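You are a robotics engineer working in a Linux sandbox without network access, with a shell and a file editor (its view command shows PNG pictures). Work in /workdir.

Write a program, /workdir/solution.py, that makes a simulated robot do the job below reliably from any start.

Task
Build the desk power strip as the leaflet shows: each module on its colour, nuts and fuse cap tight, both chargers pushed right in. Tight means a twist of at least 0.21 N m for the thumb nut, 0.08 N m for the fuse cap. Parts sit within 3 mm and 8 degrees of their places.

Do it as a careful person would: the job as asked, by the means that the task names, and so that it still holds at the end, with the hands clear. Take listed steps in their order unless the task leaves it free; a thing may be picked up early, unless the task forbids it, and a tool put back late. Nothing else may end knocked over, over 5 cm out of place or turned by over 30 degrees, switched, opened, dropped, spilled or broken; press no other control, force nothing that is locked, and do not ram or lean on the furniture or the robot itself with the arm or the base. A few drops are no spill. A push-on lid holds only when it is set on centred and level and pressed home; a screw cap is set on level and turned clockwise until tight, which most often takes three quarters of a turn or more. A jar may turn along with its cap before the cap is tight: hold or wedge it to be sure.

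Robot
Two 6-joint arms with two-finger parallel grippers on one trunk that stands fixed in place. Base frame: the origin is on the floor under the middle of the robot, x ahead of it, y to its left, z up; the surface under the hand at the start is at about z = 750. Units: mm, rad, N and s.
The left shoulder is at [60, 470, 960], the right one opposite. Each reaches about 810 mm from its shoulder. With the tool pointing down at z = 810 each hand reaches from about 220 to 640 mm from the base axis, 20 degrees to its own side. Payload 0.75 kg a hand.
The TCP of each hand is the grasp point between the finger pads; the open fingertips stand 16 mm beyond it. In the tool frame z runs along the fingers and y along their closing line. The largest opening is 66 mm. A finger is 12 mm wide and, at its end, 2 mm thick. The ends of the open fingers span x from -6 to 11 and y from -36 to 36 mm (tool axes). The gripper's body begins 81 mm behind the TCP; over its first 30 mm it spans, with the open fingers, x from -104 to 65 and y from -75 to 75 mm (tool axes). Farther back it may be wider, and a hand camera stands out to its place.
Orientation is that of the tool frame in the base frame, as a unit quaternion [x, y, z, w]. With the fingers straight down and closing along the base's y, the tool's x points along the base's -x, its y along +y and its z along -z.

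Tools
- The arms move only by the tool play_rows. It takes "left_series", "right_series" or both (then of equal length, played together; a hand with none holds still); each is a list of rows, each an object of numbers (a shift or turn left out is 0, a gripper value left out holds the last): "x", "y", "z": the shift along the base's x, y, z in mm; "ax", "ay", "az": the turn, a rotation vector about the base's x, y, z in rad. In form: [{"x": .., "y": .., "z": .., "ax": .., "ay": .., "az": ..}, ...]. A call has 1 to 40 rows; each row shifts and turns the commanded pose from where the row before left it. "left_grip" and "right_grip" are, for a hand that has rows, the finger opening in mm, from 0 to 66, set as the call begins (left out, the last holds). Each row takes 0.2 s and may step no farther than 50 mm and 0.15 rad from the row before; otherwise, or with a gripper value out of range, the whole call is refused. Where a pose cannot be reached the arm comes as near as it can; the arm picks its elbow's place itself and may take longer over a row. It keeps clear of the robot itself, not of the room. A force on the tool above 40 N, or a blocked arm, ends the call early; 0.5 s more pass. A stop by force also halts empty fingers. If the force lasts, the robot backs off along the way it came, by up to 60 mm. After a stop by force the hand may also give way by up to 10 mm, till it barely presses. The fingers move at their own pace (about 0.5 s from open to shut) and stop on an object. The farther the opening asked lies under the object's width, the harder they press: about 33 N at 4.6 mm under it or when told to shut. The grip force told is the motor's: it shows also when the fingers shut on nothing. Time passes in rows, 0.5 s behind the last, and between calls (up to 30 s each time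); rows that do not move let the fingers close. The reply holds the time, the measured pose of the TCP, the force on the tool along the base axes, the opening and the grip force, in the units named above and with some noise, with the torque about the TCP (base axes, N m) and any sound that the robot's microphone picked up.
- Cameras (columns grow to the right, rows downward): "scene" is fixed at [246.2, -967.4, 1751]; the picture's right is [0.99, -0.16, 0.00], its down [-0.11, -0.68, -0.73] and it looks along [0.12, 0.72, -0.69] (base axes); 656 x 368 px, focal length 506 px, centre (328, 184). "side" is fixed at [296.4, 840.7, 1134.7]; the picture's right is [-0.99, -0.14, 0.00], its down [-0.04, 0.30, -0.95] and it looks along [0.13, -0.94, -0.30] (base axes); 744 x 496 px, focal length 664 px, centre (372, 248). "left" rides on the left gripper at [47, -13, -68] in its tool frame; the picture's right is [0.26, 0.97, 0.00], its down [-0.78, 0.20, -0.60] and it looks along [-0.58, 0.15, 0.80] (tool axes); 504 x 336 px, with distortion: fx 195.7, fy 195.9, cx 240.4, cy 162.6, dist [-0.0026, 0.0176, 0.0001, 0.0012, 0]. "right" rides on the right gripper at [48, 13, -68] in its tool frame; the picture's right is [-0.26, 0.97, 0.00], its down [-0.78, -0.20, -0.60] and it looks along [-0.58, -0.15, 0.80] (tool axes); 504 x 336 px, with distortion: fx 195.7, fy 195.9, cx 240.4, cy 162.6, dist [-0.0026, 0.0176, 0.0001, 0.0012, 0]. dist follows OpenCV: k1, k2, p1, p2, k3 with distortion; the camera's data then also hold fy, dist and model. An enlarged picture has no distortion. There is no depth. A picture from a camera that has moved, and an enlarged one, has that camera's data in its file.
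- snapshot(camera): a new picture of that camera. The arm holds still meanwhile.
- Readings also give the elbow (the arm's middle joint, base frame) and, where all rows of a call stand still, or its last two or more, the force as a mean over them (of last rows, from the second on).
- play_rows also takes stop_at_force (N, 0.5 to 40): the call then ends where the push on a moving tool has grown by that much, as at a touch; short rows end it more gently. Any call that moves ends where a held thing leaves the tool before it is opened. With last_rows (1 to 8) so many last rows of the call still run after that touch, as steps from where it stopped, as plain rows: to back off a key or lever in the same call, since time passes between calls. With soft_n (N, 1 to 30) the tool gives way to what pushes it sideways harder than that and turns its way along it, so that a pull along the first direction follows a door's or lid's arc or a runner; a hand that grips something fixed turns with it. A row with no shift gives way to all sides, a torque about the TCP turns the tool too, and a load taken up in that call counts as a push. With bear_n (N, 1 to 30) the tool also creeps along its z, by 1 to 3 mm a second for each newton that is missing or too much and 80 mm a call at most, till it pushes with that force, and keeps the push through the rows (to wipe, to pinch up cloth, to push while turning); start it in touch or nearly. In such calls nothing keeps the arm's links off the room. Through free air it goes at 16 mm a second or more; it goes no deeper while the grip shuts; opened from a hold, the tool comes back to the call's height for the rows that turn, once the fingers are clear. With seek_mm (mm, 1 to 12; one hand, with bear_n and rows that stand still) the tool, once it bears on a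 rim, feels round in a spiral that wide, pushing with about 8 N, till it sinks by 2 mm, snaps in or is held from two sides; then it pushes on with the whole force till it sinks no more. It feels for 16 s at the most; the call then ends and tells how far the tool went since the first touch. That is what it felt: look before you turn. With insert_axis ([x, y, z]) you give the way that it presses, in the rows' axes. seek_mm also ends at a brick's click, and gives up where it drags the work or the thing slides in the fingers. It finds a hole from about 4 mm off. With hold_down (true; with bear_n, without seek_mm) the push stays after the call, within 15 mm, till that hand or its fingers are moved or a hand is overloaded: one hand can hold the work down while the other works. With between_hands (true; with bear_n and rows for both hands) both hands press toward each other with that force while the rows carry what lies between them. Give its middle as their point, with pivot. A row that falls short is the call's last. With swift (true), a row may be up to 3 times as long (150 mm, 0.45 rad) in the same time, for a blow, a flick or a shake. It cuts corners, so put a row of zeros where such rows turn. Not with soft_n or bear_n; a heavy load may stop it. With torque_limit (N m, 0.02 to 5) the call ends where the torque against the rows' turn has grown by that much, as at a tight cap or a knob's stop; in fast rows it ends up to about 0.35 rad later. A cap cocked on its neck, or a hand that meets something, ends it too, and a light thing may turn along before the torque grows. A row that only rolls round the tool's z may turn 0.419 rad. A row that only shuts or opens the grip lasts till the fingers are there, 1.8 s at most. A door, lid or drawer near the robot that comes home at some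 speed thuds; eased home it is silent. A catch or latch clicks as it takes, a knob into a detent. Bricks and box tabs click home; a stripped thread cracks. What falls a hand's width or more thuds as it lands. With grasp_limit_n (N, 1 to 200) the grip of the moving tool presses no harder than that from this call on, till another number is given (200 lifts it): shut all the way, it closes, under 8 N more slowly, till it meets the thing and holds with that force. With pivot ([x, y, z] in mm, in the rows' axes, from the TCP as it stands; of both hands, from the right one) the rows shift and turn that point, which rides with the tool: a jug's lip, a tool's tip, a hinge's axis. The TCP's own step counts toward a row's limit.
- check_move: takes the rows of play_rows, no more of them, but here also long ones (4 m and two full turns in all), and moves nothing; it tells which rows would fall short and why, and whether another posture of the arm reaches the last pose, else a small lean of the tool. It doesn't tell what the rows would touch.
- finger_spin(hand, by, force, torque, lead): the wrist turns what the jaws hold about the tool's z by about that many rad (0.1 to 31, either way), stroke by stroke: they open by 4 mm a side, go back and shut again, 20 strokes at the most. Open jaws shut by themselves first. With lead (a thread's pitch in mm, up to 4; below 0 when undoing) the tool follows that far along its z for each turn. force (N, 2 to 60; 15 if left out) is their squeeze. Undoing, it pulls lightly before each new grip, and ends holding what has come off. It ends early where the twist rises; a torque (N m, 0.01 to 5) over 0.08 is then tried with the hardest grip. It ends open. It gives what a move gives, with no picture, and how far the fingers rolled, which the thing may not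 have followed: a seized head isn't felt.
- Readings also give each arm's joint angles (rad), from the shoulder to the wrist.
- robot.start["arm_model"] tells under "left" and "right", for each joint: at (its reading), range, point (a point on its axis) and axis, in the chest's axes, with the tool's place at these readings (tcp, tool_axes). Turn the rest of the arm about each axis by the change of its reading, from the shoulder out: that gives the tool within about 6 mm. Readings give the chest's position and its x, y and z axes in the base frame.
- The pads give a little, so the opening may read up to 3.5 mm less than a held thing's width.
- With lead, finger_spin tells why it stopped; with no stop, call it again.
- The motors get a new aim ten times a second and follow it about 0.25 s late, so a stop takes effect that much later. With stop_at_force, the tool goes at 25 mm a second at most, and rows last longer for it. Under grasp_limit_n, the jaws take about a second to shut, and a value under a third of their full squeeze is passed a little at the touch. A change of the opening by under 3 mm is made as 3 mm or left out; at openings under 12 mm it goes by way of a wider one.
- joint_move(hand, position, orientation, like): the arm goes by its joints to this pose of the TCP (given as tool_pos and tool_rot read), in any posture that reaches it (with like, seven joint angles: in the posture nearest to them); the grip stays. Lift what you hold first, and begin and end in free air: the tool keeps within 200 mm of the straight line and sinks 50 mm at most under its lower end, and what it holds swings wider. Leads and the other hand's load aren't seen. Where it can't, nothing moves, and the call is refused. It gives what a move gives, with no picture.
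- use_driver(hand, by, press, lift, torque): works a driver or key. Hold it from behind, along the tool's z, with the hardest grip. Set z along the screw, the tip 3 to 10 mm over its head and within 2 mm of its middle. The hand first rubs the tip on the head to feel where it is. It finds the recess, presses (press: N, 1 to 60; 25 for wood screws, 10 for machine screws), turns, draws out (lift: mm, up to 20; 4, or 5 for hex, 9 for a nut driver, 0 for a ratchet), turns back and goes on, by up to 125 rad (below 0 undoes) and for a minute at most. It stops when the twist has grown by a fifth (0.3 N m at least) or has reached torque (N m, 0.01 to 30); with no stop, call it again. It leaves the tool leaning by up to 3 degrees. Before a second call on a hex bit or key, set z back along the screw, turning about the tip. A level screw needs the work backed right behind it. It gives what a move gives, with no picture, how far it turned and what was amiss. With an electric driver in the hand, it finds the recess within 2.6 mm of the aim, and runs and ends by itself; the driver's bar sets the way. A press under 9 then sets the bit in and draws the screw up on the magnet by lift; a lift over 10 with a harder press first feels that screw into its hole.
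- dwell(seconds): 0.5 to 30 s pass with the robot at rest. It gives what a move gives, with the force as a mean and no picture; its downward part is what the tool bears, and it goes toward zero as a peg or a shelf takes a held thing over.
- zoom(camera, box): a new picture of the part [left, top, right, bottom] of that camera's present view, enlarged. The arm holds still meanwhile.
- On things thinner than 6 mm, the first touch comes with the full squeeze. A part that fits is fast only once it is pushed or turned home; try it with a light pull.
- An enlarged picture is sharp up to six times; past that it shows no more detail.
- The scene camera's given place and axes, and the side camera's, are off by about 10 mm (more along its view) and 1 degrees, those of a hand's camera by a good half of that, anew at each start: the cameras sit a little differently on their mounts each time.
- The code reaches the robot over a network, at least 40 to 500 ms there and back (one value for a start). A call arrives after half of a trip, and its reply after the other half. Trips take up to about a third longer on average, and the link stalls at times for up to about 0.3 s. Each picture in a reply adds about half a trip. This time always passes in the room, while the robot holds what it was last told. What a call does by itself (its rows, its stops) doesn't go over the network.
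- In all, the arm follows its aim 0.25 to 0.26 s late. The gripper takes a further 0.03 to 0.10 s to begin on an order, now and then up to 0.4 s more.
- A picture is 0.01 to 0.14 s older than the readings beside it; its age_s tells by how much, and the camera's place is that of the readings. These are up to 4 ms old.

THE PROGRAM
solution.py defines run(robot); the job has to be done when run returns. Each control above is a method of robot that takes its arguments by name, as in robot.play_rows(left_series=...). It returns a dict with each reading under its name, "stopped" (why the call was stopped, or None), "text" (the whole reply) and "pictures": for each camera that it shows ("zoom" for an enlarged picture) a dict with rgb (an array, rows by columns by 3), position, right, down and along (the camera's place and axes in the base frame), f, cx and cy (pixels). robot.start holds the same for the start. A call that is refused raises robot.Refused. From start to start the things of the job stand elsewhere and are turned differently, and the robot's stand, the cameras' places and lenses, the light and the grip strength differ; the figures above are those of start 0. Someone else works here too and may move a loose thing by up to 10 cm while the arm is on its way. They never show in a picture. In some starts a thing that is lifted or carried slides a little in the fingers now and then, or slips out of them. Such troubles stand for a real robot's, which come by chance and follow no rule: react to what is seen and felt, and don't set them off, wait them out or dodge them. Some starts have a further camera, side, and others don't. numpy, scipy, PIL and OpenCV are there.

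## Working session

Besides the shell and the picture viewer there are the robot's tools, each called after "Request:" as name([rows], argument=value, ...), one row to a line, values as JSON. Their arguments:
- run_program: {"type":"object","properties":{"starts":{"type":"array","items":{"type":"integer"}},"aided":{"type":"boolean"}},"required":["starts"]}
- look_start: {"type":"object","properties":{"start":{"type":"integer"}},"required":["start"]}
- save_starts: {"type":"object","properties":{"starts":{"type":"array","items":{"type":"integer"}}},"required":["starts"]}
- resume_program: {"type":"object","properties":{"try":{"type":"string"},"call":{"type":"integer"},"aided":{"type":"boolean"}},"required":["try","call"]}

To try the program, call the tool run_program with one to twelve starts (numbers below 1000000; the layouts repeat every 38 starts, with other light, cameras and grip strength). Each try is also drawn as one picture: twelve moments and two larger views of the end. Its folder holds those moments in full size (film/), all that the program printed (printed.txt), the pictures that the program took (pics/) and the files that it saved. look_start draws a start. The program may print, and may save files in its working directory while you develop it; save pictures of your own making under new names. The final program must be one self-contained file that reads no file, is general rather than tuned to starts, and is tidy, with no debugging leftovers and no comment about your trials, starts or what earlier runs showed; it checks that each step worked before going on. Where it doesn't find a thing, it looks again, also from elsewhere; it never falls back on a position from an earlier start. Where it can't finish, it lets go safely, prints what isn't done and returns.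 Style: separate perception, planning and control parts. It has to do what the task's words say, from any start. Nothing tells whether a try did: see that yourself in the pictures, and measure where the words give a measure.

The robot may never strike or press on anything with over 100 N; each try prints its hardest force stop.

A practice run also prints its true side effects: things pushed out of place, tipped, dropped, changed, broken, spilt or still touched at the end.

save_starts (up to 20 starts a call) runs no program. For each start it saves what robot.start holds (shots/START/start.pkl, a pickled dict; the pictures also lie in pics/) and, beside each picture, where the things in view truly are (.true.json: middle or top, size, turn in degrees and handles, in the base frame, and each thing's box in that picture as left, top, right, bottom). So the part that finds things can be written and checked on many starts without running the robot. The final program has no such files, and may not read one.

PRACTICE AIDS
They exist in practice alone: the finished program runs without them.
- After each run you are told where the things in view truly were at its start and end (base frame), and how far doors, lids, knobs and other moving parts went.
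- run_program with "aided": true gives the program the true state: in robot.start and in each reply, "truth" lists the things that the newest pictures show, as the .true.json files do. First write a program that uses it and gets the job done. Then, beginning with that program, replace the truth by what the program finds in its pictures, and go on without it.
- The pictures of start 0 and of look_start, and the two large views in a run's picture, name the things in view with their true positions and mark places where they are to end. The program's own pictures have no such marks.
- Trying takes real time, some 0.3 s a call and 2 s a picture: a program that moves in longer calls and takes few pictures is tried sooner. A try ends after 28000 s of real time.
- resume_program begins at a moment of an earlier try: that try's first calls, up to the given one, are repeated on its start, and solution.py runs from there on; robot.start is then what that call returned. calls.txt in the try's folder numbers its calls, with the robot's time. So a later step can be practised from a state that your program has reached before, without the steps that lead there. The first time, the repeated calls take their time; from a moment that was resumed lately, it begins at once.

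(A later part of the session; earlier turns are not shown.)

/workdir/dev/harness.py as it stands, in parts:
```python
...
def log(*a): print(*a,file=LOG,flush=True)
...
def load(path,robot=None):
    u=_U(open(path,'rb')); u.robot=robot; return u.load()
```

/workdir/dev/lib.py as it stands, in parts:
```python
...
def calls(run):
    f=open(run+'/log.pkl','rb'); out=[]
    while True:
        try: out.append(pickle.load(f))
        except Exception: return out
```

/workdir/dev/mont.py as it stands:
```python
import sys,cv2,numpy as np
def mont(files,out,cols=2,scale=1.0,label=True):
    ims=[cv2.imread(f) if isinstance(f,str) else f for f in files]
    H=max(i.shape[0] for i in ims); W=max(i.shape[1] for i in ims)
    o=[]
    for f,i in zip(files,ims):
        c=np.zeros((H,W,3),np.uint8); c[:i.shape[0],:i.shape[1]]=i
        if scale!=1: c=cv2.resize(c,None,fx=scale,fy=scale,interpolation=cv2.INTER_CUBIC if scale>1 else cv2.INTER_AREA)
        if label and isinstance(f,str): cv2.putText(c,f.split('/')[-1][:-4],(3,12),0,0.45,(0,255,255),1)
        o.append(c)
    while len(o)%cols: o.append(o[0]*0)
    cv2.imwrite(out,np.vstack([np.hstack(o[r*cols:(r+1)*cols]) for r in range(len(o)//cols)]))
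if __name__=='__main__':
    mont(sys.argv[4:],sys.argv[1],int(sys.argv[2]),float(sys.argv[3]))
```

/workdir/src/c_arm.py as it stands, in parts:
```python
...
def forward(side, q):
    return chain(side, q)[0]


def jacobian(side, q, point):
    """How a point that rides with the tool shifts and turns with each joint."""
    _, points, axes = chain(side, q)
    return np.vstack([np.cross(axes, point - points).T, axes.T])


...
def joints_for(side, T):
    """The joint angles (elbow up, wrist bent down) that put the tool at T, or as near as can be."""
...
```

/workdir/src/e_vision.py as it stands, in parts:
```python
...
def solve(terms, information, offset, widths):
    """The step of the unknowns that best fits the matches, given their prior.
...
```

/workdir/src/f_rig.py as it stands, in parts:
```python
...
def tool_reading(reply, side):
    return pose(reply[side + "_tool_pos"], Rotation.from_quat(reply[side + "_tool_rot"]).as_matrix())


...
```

```bash
cd /workdir/runs/026_start12; cut -c1-300 dev.txt | grep -v "^above\|^lifted\|^near\|^open\|^right_\|^chest\|^left_" | sed 's/ p \[[^]]*\]//; s/T \[[^]]*\]//; s/ stop None |//'; ls o0* | tr '\n' ' '
```

```text
== lean 15.0
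fit charger moved [-0.62 -0.69  0.58 -0.59 -0.1  -0.86] sup 0.86 178
at n 481 F [1.8 1.1 4.3]  open 49.9 gf 0.0 
  err [-0.2  -0.1   0.94  0.44  0.02 -0.12]
shut n 482 F [-1.9 -2.1  5.5]  open 34.8 gf 32.8 
inhand charger [ 0.53 -0.36 -0.92 -0.05 -0.02  0.26] sup 0.80 148 sd [0.12 0.13 0.22 0.17 0.23 0.28]
inhand charger [-0.17 -0.48  0.22  0.46  0.05  0.05] sup 0.85 147 sd [0.12 0.13 0.21 0.17 0.27 0.27]
rehouse [-3.95 -0.13 -0.4   0.01  0.    3.54] 0.20192190762509304 137
module [-0.73  0.84 -0.13 -0.01 -0.02 -0.39] 0.4913108118168906
   part [ 1.3   1.52 29.34  0.27 -0.32  0.17]
   part [-0.55  0.72 22.32  0.19 -0.03 -0.15]
   part [-1.65 -1.15 15.56 -0.28  0.4   0.23]
push n 492 F [-5.7 -7.5  2.2]  open 34.8 gf 33.3 
   part [-1.71 -1.12 13.75 -0.37  0.47  0.32]
push n 493 F [-5.5 -6.1  4.5]  open 34.8 gf 33.1 
   part [-0.21  0.18 13.28 -0.13  0.06  0.33]
push n 494 F [ 0.  -0.4  8.5]  open 34.8 gf 33.2 
   part [ 0.57  1.35 13.33  0.19 -0.11  0.3 ]
push n 495 F [ 4.5  4.1 11.5]  open 34.8 gf 32.7 
   part [ 1.46  2.45 13.07  0.43 -0.17  0.13]
push n 496 F [ 5.8  5.7 15.2]  open 34.8 gf 33.5 
   part [ 2.53  3.71 13.05  0.84 -0.41  0.08]
push n 497 F [ 4.1  3.5 17.3]  open 34.8 gf 32.9 
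   part [ 3.17  4.7  13.38  1.08 -0.63 -0.12]
push n 498 F [ 3.4  2.5 18.7]  open 34.8 gf 33.2 
   part [ 3.97  5.61 13.43  1.32 -0.74  0.03]
push n 499 F [ 4.2  3.1 20.7]  open 34.8 gf 33.2 
   part [ 4.56  6.69 12.79  1.64 -0.89 -0.09]
push n 500 F [ 4.5  4.3 23. ]  open 34.8 gf 33.1 
   part [ 4.64  7.96 12.85  1.96 -1.06 -0.12]
push n 501 F [ 3.8  3.  23.8]  open 34.8 gf 33.1 
   part [ 5.22  9.71 12.33  2.37 -1.31 -0.09]
== lean 30.0
fit charger moved [ 0.18  1.7   3.02  2.71 -1.29 -0.63] sup 0.95 127
at n 511 F [4.4 2.8 1.8]  open 51.0 gf 0.1 
  err [ 1.55  1.64  5.21  0.03 -0.32 -0.02]
shut n 512 F [3.1 3.2 3.2]  open 34.8 gf 32.9 
inhand charger [ 2.59  1.54  2.57 -0.44  3.61 -0.13] sup 0.85 86 sd [0.24 0.21 0.36 0.61 0.87 0.26]
inhand charger [ 1.91  2.7   0.11 -1.95  1.82 -2.3 ] sup 0.75 117 sd [0.17 0.13 0.23 0.3  0.54 0.2 ]
rehouse [ 0.15  0.04 -0.34 -0.01 -0.   -3.82] 0.18086292487840583 125
module [ 0.58 -2.67 -0.04  0.02  0.    3.39] 0.5528044204814824
   part [ 0.87  5.55 40.68  1.33 -0.72  0.22]
   part [ 1.99  6.12 40.34  2.02 -0.75  0.23]
   part [ 2.17 10.2  38.85  2.15 -1.22  0.14]
seek n 523 F [ 4.8  4.1 20.8]  open 34.8 gf 33.0 right hand out of reach, approached as far as the arm can: row 4 (row 4: joint 2 at its end (1 is at the shoulder); short by 0.0 mm and 0.0 rad) / the right tool went since the first touch: [-1
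   part [-0.44  7.24 38.81  0.26 -0.32 -1.97]
-241.1, 1022.0]
right hand out of reach, approached as far as the arm can: row 4 (row 4: joint 2 at its end (1 is at the shoulder); short by 0.0 mm and 0.0 rad)
right joints allow a turn about the tool's z of: [0.524, -1.571]
the right tool went since the first touch: [-1.9, -1.5, 0.2]
push n 524 F [-4.2 -6.3 20.5]  open 34.8 gf 33.4 
   part [-0.39  7.75 38.26  0.06 -0.42 -2.19]
push n 525 F [-4.  -6.2 21.7]  open 34.8 gf 33.8 
   part [-0.48  8.2  38.06  0.15 -0.33 -2.22]
push n 526 F [ 0.2 -1.1 23.7]  open 34.8 gf 32.9 
   part [-0.14 10.84 37.35  0.55 -0.79 -2.06]
push n 527 F [ 0.9  0.5 22.6]  open 34.8 gf 32.4 
   part [-0.28 14.34 35.65  1.04 -1.16 -1.94]
push n 528 F [ 0.1 -0.8 24.2]  open 34.8 gf 32.9 
   part [-0.48 14.64 35.24  1.04 -1.16 -1.93]
push n 529 F [ 6.3  8.  22.2]  open 35.1 gf 33.1 
   part [-1.32 18.32 31.26  1.56 -1.62 -1.46]
push n 530 F [ 2.3  5.  22.2]  open 34.8 gf 33.2 
   part [-2.02 18.7  29.02  1.39 -1.63 -1.37]
push n 531 F [ 0.   1.3 23.5]  open 34.8 gf 33.2 
   part [-3.31 17.35 22.66  0.99 -1.25 -1.21]
push n 532 F [ 7.4 10.2 26.1]  open 34.8 gf 33.2 
   part [-3.63 18.73 21.02  1.31 -1.16 -1.65]
push n 533 F [-2.7 -3.5 26.2]  open 34.8 gf 33.6 
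   part [-3.63 18.74 21.02  1.31 -1.2  -1.49]
o001_fit.png o002_inhand.png o003_inhand.png o004_sock.png o005_over.png o006_in.png o007_side.png o008_fit.png o009_inhand.png o010_inhand.png o011_sock.png o012_over.png o013_in.png o014_side.png 
```

```bash
cd /workdir/runs/026_start12; python3 ../../dev/mont.py ../../dev/m.png 3 0.9 o003* o004* o005*; cd ../../dev; cat > t12.py <<'E'
from lib import *
# joint stiffness from pushes: change of J^T wrench against change of lag
for run,side in (('017_start12','left'),('026_start12','right'),('023_start12','left')):
    cs=[c for c in calls('/workdir/runs/'+run) if side+'_tool_pos' in c]; X=[];Y=[]
    for a,b in zip(cs,cs[1:]):
        rows=b['call'][1].get(side+'_series')
        if not rows or set(b['call'][1])-{side+'_series'} or len(rows)>4 or b['stopped'] or a['stopped']: continue
        d=np.array([[r.get(k,0) for k in('x','y','z','ax','ay','az')] for r in rows]).sum(0)
        qa,qb=[joints_for(side,tool_reading(c,side)) for c in(a,b)]
        J=jacobian(side,qa,forward(side,qa)[:3,3]); dl=np.linalg.solve(J,d)-(qb-qa)
        tq=[jacobian(side,q,forward(side,q)[:3,3]).T@np.r_[np.array(c[side+'_ft_force'])/1000,c[side+'_wrist_torque']] for q,c in((qa,a),(qb,b))]
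        X.append(dl);Y.append(tq[1]-tq[0])
    X,Y=np.array(X),np.array(Y); print(run,len(X),'K',-(X*Y).sum(0)/(X*X).sum(0),'Kinv',-(Y*Y).sum(0)/(X*Y).sum(0),'sdY',Y.std(0))
E
python3 t12.py
```

```text
017_start12 19 K [ 42.65 345.1  249.69   8.73  59.2   -4.93] Kinv [1196.2   388.55  459.76  574.98  159.54  -19.23] sdY [0.4  3.27 1.9  0.19 1.08 0.03]
026_start12 31 K [64.87  0.   -0.   -0.    0.    0.  ] Kinv [1440.96    0.     -0.     -0.      0.      0.  ] sdY [0.52 2.76 2.79 0.18 2.   0.05]
023_start12 33 K [  46.86  -12.89  321.23  -10.22 -215.74    5.48] Kinv [1668.16 -820.2   428.6  -606.62 -632.24   12.74] sdY [0.37 0.68 1.6  0.14 0.92 0.05]
```

View /workdir/dev/m.png

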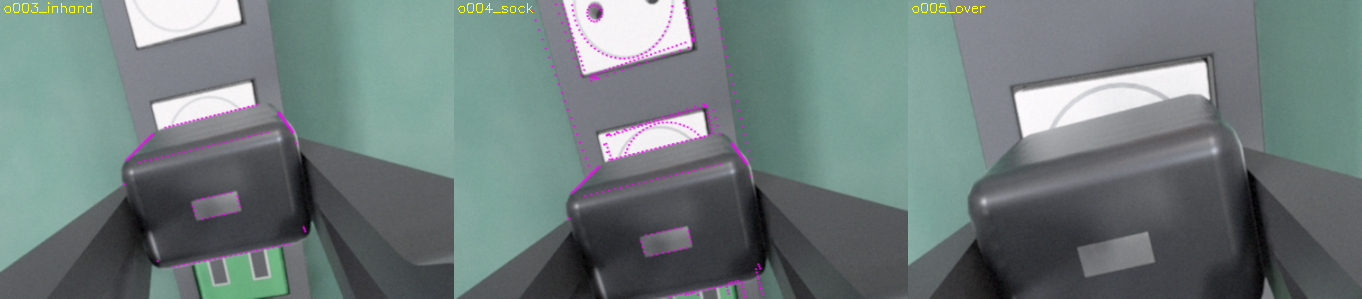

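```bash
cd /workdir
cd dev; cat > t13.py <<'E'
from lib import *
S=collections.defaultdict(list); tiles=[]
for s in range(38):
    for cam in ('scene','side','left','right'):
        f=f'/workdir/shots/{s}/pics/000_{cam}'
        if not os.path.exists(f+'.png'): continue
        im=cv2.imread(f+'.png')[...,::-1]
        for t in json.load(open(f+'.true.json'))['things']:
            if 'box' not in t: continue
            l,tp,r,b=t['box']
            if l<0 or tp<0 or r>=im.shape[1] or b>=im.shape[0]: continue
            w,h=r-l,b-tp; p=im[tp+h//4:b-h//4+1,l+w//4:r-w//4+1].reshape(-1,3)
            if len(p): S[t['name']].append(np.median(p,0))
    im=cv2.imread(f'/workdir/shots/{s}/pics/000_scene.png'); tiles.append(cv2.resize(im,(218,122),interpolation=cv2.INTER_AREA))
im=np.full((420,1400,3),90,np.uint8)
for k,name in enumerate(('fuse module','switch module','socket module','charging module','network module','thumb nut','phone charger','fuse cap','cover frame','green parts board')):
    a=np.log(np.array(S[name])+8); u,v,l=a[:,0]-a[:,1],a[:,2]-a[:,1],a.mean(1)
    print(name,len(a),'r-g',np.percentile(u,(10,50,90)),'b-g',np.percentile(v,(10,50,90)),'lum',np.exp(np.percentile(l,(10,50,90))).round())
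mont(tiles,'m.png',8,label=False)
E
python3 t13.py
```

```text
fuse module 116 r-g [0.15 0.2  0.26] b-g [-1.74 -1.32 -0.84] lum [44. 62. 91.]
switch module 103 r-g [0.9  1.33 1.59] b-g [-0.21 -0.13 -0.03] lum [28. 39. 81.]
socket module 222 r-g [-0.03  0.01  0.05] b-g [-0.08 -0.04  0.01] lum [ 98. 130. 187.]
charging module 114 r-g [-1.05 -0.76 -0.44] b-g [-0.77 -0.57 -0.36] lum [25. 40. 67.]
network module 114 r-g [-0.63 -0.38 -0.16] b-g [0.36 0.54 0.72] lum [31. 50. 82.]
thumb nut 224 r-g [0.1  0.23 0.31] b-g [-1.28 -1.06 -0.75] lum [ 28.  74. 151.]
phone charger 196 r-g [-0.12 -0.03  0.06] b-g [-0.09 -0.02  0.06] lum [16. 25. 48.]
fuse cap 100 r-g [-0.08 -0.02  0.06] b-g [-0.07  0.    0.07] lum [23. 37. 49.]
cover frame 128 r-g [-0.19 -0.08  0.01] b-g [-0.13 -0.05  0.02] lum [33. 49. 68.]
green parts board 52 r-g [-0.38 -0.3  -0.18] b-g [-0.22 -0.15 -0.08] lum [55. 64. 76.]
```

View /workdir/dev/m.png

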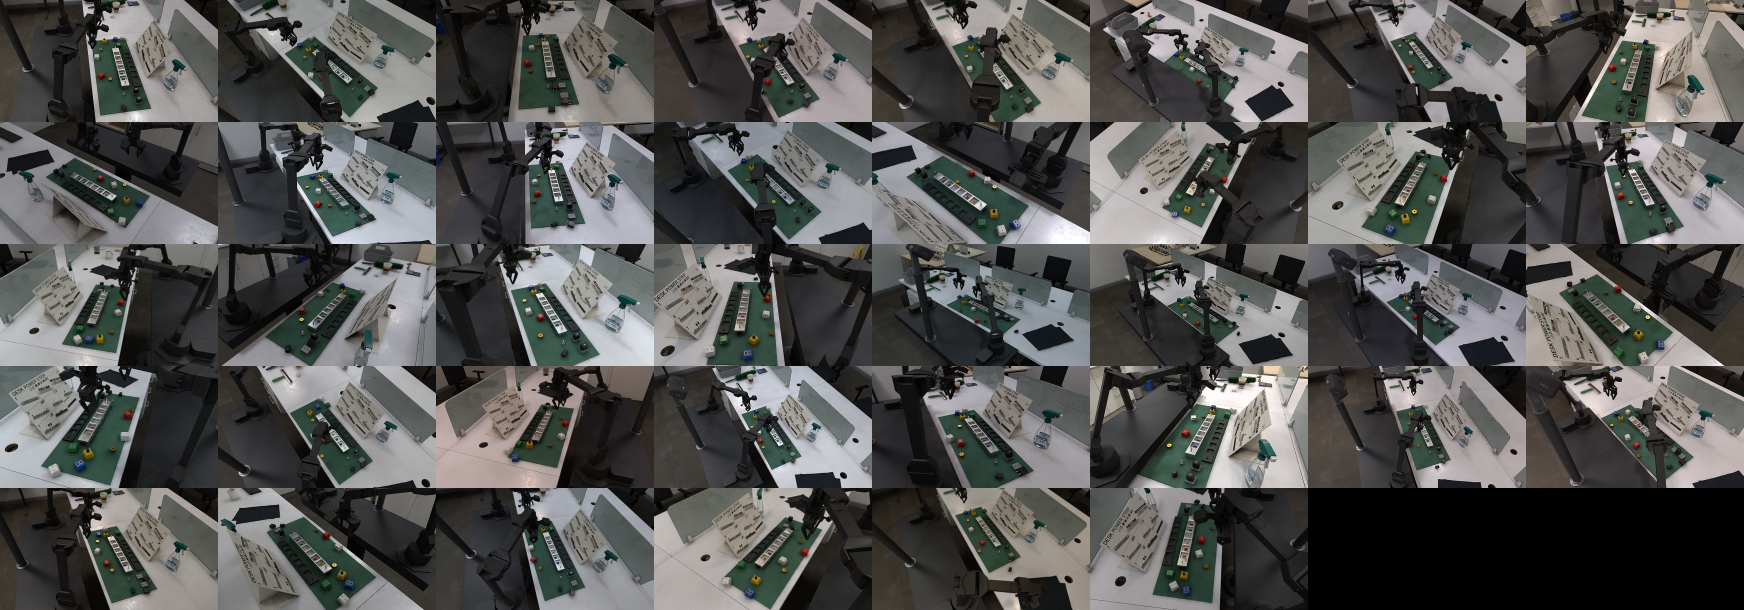

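```bash
cd /workdir; ls; wc -l src/*.py dev/*.py; cat src/a_geom.py src/b_shape.py src/c_arm.py
```

```text
dev
pics
runs
shots
solution.py
src
start0
    99 src/a_geom.py
   153 src/b_shape.py
    73 src/c_arm.py
   207 src/d_kit.py
   191 src/e_vision.py
   167 src/f_rig.py
   108 src/h_world.py
   138 src/k_hand.py
   100 src/m_cell.py
    53 src/n_survey.py
     9 dev/an9.py
     4 dev/build.py
    57 dev/c1.py
    41 dev/c2.py
    30 dev/c3.py
    14 dev/c4.py
    10 dev/c5.py
     9 dev/c6.py
    17 dev/c7.py
     4 dev/core.py
    31 dev/d1.py
    49 dev/d2.py
    33 dev/d3.py
    86 dev/dims.py
    34 dev/e1.py
    40 dev/e10.py
    17 dev/e2.py
    43 dev/e3.py
    28 dev/e4.py
    20 dev/e5.py
    29 dev/e6.py
    27 dev/e7.py
    11 dev/e8.py
    39 dev/e9.py
    39 dev/harness.py
    28 dev/lib.py
    14 dev/mont.py
   106 dev/old_shape.py
    11 dev/plot.py
    18 dev/t1.py
    37 dev/t10.py
    27 dev/t11.py
    13 dev/t12.py
    19 dev/t13.py
    11 dev/t2.py
    19 dev/t3.py
    14 dev/t4.py
    30 dev/t5.py
    32 dev/t6.py
    10 dev/t7.py
    11 dev/t8.py
    36 dev/t9.py
     7 dev/tr.py
     4 dev/x1.py
    25 dev/x2.py
    30 dev/x3.py
    40 dev/xlib.py
   142 dev/xt.py
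  2694 total
import collections
import copy
import functools
import itertools
import math

import cv2
import numpy as np
from scipy.spatial import ConvexHull
from scipy.spatial.transform import Rotation

cv2.setNumThreads(1)

# ======================================================================================
# Geometry. Lengths are in mm, angles in rad, poses are 4 x 4 matrices.
# ======================================================================================

EX, EY, EZ = np.eye(3)
DEG = math.pi / 180


def unit(v):
    v = np.asarray(v, float)
    return v / np.maximum(np.linalg.norm(v, axis=-1, keepdims=True), 1e-12)


def norm(v):
    return float(np.linalg.norm(v))


def cross(a, b):
    return a[..., [1, 2, 0]] * b[..., [2, 0, 1]] - a[..., [2, 0, 1]] * b[..., [1, 2, 0]]


def wrap(angle):
    return (angle + math.pi) % (2 * math.pi) - math.pi


def rot(vector):
    return cv2.Rodrigues(np.array(vector, float))[0]


def rotvec(matrix):
    return Rotation.from_matrix(matrix[:3, :3]).as_rotvec()


def angle_between(a, b):
    return math.acos(np.clip(unit(a) @ unit(b), -1, 1))


def turn_onto(a, b):
    """The smallest rotation that takes the direction a to the direction b."""
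    return rot(unit(np.cross(a, b)) * angle_between(a, b))


def pose(position=(0, 0, 0), rotation=None):
    out = np.eye(4)
    out[:3, 3] = position
    if rotation is not None:
        out[:3, :3] = rotation
    return out


def turn(vector):
    return pose(rotation=rot(vector))


def flat_pose(x, y, z, yaw):
    return pose((x, y, z), rot(EZ * yaw))


def inverse(T):
    return pose(-T[:3, :3].T @ T[:3, 3], T[:3, :3].T)


def apply(T, points):
    return np.asarray(points, float) @ T[:3, :3].T + T[:3, 3]


def shifted(T, by):
    return pose(T[:3, 3] + by, T[:3, :3])


def nudged(T, step):
    """T shifted by step[:3] and turned about its own origin by step[3:], in the outer axes."""
    return pose(T[:3, 3] + step[:3], rot(step[3:]) @ T[:3, :3])


def difference(goal, T):
    """The step that nudges T onto goal."""
    return np.r_[goal[:3, 3] - T[:3, 3], rotvec(goal[:3, :3] @ T[:3, :3].T)]


def yaw_of(T):
    return math.atan2(T[1, 0], T[0, 0])


def tilt_of(T):
    return angle_between(T[:3, 2], EZ)


# ======================================================================================
# Shapes: the convex solids that a thing is made of, and the edges that a camera sees.
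# ======================================================================================

class Shape:
    """Solids (as planes and as points on their skin) and edges (as weighted points)."""

    def __init__(self, spacing=1.5, grain=4.0):
        self.spacing, self.grain = spacing, grain
        self.rows = np.zeros((0, 14))
        self.outlines = []
        self.planes, self.firsts = np.zeros((0, 4)), []
        self.skin, self.normals = np.zeros((0, 3)), np.zeros((0, 3))
        self.centre, self.half, self.radius = np.zeros(3), np.zeros(3), 0.0

    def solid(self, corners):
        """The convex hull of the corners."""
        hull = ConvexHull(corners)
        _, distinct = np.unique(hull.equations.round(5) + 0.0, axis=0, return_index=True)
        self.firsts.append(len(self.planes))
        self.planes = np.vstack([self.planes, hull.equations[distinct]])
        points, normals = [], []
        for triangle, plane in zip(hull.points[hull.simplices], hull.equations):
            count = math.ceil(np.linalg.norm(triangle - triangle[[1, 2, 0]], axis=1).max() / self.grain)
            i, j = np.triu_indices(count + 1)
            points.append(np.c_[i, j - i, count - j] @ triangle / count)
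            normals.append(np.tile(plane[:3], (len(i), 1)))
        points, normals = np.vstack(points), np.vstack(normals)
        _, kept = np.unique(np.floor(points / self.grain), axis=0, return_index=True)
        self.skin = np.vstack([self.skin, points[kept], hull.points[hull.vertices]])
        self.normals = np.vstack([self.normals, normals[kept], np.zeros((len(hull.vertices), 3))])
        self._bound()

    def _bound(self):
        self.centre = (self.skin.min(0) + self.skin.max(0)) / 2
        self.half = self.skin.max(0) - self.centre
        self.radius = np.linalg.norm(self.skin - self.centre, axis=1).max()

    def join(self, other, at):
        """Takes in another shape, shifted to this place."""
        self.rows = np.vstack([self.rows, other.rows + np.r_[at, np.zeros(11)]])
        self.outlines += [(x + at[0], y + at[1], radius, low + at[2], high + at[2], weight)
                          for x, y, radius, low, high, weight in other.outlines]
        self.firsts += [len(self.planes) + first for first in other.firsts]
        self.planes = np.vstack([self.planes, other.planes - np.outer(other.planes[:, :3] @ at, (0, 0, 0, 1))])
        self.skin, self.normals = np.vstack([self.skin, other.skin + at]), np.vstack([self.normals, other.normals])
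        self._bound()

    def box(self, centre, size, rounding=0.0):
        signs = np.array(list(itertools.product((-1, 1), repeat=3)))
        half = np.array(size, float) / 2
        self.solid(np.vstack([centre + signs * (half - rounding * (1 - axis)) for axis in np.eye(3)]))

    def prism(self, x, y, radius, low, high):
        a = np.arange(16) * math.pi / 8
        rim = np.c_[x + radius * np.cos(a), y + radius * np.sin(a)]
        self.solid(np.vstack([np.c_[rim, np.full(16, z)] for z in (low, high)]))

    def _add_edge(self, points, tangents, weight, rounding=0.0, faces=(0, 0, 0, 0, 0, 0)):
        rows = np.zeros((len(points), 14))
        rows[:, :3], rows[:, 3:6], rows[:, 8:] = points, tangents, faces
        rows[:, 6], rows[:, 7] = weight, rounding
        if weight:
            self.rows = np.vstack([self.rows, rows])

    def line(self, a, b, weight=1.0, rounding=0.0, faces=(0, 0, 0, 0, 0, 0)):
        a, b = np.array(a, float), np.array(b, float)
        count = max(2, int(norm(b - a) / self.spacing))
        share = (np.arange(count) + 1.0) / (count + 1)
        self._add_edge(a + share[:, None] * (b - a), unit(b - a), weight, rounding, faces)

    def rectangle(self, centre, size, weight=1.0):
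        """A rectangle; one of its three sizes is zero."""
        u, v = [row for row in np.diag(size) / 2 if row.any()]
        corners = [centre + i * u + j * v for i, j in ((-1, -1), (1, -1), (1, 1), (-1, 1))]
        for k in range(4):
            self.line(corners[k - 1], corners[k], weight)

    def ring(self, centre, radius, weight=1.0):
        count = max(16, int(2 * math.pi * radius / self.spacing))
        a = np.arange(count) * 2 * math.pi / count
        cos, sin = np.cos(a), np.sin(a)
        self._add_edge(centre + radius * np.c_[cos, sin, 0 * a], np.c_[-sin, cos, 0 * a], weight)

    def frame(self, centre, size, rounding=0.0, top=1.0, sides=1.0, bottom=1.0):
        """The twelve edges of a box, weighted by where they lie."""
        half = np.array(size, float) / 2 - rounding
        for axis, s, t in itertools.product(range(3), (-1, 1), (-1, 1)):
            along = np.eye(3)[axis]
            n1, n2 = s * np.eye(3)[axis - 1], t * np.eye(3)[axis - 2]
            middle = centre + (n1 + n2) * half
            weight = sides if axis == 2 else top if (n1 + n2)[2] > 0 else bottom
            self.line(middle - along * half, middle + along * half, weight, rounding, np.r_[n1, n2])

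    def block(self, centre, size, rounding=0.0, **weights):
        self.box(centre, size, rounding)
        self.frame(centre, size, rounding, **weights)

    def tube(self, x, y, radius, low, high, top=1.0, sides=1.0, bottom=1.0):
        """An upright cylinder with its two rims and its outline."""
        self.prism(x, y, radius, low, high)
        self.ring((x, y, high), radius, top)
        self.ring((x, y, low), radius, bottom)
        self.outlines.append((x, y, radius, low, high, sides))

    def edges(self, eye):
        """Points, tangents and weights of the edges as they appear from eye (shape's frame)."""
        rows = self.rows
        points, tangents, weights = rows[:, :3].copy(), rows[:, 3:6], rows[:, 6].copy()
        soft = rows[:, 7] > 0
        if soft.any():
            sight, n1, n2 = eye - points[soft], rows[soft, 8:11], rows[soft, 11:14]
            outline = ((sight * n1).sum(1) > 0) != ((sight * n2).sum(1) > 0)
            out = unit(cross(tangents[soft], sight))
            out *= np.sign((out * (n1 + n2)).sum(1))[:, None]
            points[soft] += np.where(outline[:, None], out, unit(n1 + n2)) * rows[soft, 7:8]
            weights[soft] *= np.where(outline, 1.0, 0.3 / (1 + rows[soft, 7]))
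        for x, y, radius, low, high, weight in self.outlines:
            away = eye[:2] - (x, y)
            spread = math.acos(min(1.0, radius / max(norm(away), 1e-6)))
            count = max(2, int((high - low) / self.spacing))
            z = low + (high - low) * (np.arange(count) + 1.0) / (count + 1)
            for a in math.atan2(away[1], away[0]) + np.array([-spread, spread]):
                line = np.c_[0 * z + x + radius * math.cos(a), 0 * z + y + radius * math.sin(a), z]
                points = np.vstack([points, line])
                tangents = np.vstack([tangents, np.tile(EZ, (count, 1))])
                weights = np.r_[weights, np.full(count, weight if spread > 0.2 else 0.0)]
        return points, tangents, weights

    def gap(self, points, enough):
        """How near the points come to the solids (below zero inside of one), up to enough."""
        points = points[(np.abs(points - self.centre) < self.half + enough).all(1)]
        if not len(points):
            return enough
        heights = points @ self.planes[:, :3].T + self.planes[:, 3]
        return min(enough, np.maximum.reduceat(heights, self.firsts, axis=1).min())

    def hides(self, points, eye, grow):
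        """Which of the points are hidden from eye by the solids, each grown by so much."""
        hidden = np.zeros(len(points), bool)
        rays = eye - points
        share = np.clip(((self.centre - points) * rays).sum(1) / (rays * rays).sum(1), 0, 1)
        near = np.linalg.norm(points + share[:, None] * rays - self.centre, axis=1) < self.radius + grow + 1
        if near.any():
            height = points[near] @ self.planes[:, :3].T + (self.planes[:, 3] - grow)
            rise = rays[near] @ self.planes[:, :3].T
            crossing = -height / np.where(np.abs(rise) < 1e-9, 1e-9, rise)
            enter = np.maximum.reduceat(np.where(rise <= -1e-9, crossing, 0), self.firsts, axis=1)
            leave = np.minimum.reduceat(np.where(rise > -1e-9, crossing, 1), self.firsts, axis=1)
            hidden[near] = (np.maximum(enter, 0) < np.minimum(leave, 1)).any(1)
        return hidden


# ======================================================================================
# The arms' kinematics.
# ======================================================================================

SIDES = ("left", "right")
SHOULDER = {"left": np.array([60.0, 470.0, 960.0]), "right": np.array([60.0, -470.0, 960.0])}
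JOINT_SIGN = {"left": np.array([-1, 1, 1, -1, 1, -1]), "right": np.ones(6)}
JOINT_LOW = np.array([-3.054, -1.815, 0.2, -3.054, -1.83, -3.054])
JOINT_HIGH = np.array([3.054, 1.222, 3.107, 3.054, 2.2, 3.054])
ELBOW = np.array([59.55, 0.0, 300.0])
FOREARM, HAND = 300.0, 199.7
UPPER_ARM, ELBOW_BEND = math.hypot(ELBOW[0], ELBOW[2]), math.atan2(ELBOW[0], ELBOW[2])


def about_y(angle):
    c, s = math.cos(angle), math.sin(angle)
    return np.array([[c, 0, s], [0, 1, 0], [-s, 0, c]])


def about_z(angle):
    c, s = math.cos(angle), math.sin(angle)
    return np.array([[c, -s, 0], [s, c, 0], [0, 0, 1]])


def chain(side, q):
    """The tool's pose at the joint angles q, a point on each joint's axis, and the axes."""
    waist = about_z(q[0])
    upper = waist @ about_y(q[1])
    fore = upper @ about_y(q[2]) @ about_z(q[3])
    hand = fore @ about_y(q[4]) @ about_z(q[5])
    elbow = SHOULDER[side] + upper @ ELBOW
    wrist = elbow + FOREARM * fore[:, 2]
    points = np.array([SHOULDER[side], SHOULDER[side], elbow, wrist, wrist, wrist])
    axes = np.array([EZ, waist[:, 1], waist[:, 1], fore[:, 2], fore[:, 1], hand[:, 2]])
    return pose(wrist + HAND * hand[:, 2], hand), points, axes


def forward(side, q):
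    return chain(side, q)[0]


def jacobian(side, q, point):
    """How a point that rides with the tool shifts and turns with each joint."""
    _, points, axes = chain(side, q)
    return np.vstack([np.cross(axes, point - points).T, axes.T])


def weight_torques(side, q):
    """What the arm's own weight asks of each joint, in N m."""
    T, points, axes = chain(side, q)
    links = ((points[1:3].mean(0), 8.0, 2), (points[2:4].mean(0), 7.0, 3), (apply(T, -120 * EZ), 10.0, 6))
    return sum((np.arange(6) < borne_by) * cross(axes, centre - points)[:, 2] * weight / -1000
               for centre, weight, borne_by in links)


def stretch(side, T):
    """The distance from the shoulder to the wrist when the tool is at T."""
    return norm(T[:3, 3] - HAND * T[:3, 2] - SHOULDER[side])


def joints_for(side, T):
    """The joint angles (elbow up, wrist bent down) that put the tool at T, or as near as can be."""
    w = T[:3, 3] - HAND * T[:3, 2] - SHOULDER[side]
    cosine = (w @ w - UPPER_ARM ** 2 - FOREARM ** 2) / (2 * UPPER_ARM * FOREARM)
    bend = math.acos(min(1.0, max(-1.0, cosine)))
    waist = math.atan2(w[1], w[0])
    lift = (math.atan2(math.hypot(w[0], w[1]), w[2])
            - math.atan2(FOREARM * math.sin(bend), UPPER_ARM + FOREARM * math.cos(bend)))
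    R = (about_z(waist) @ about_y(lift + bend)).T @ T[:3, :3]
    return np.array([waist, lift - ELBOW_BEND, bend + ELBOW_BEND, math.atan2(R[1, 2], R[0, 2]),
                     math.acos(min(1.0, max(-1.0, R[2, 2]))), math.atan2(R[2, 1], -R[2, 0])])
```

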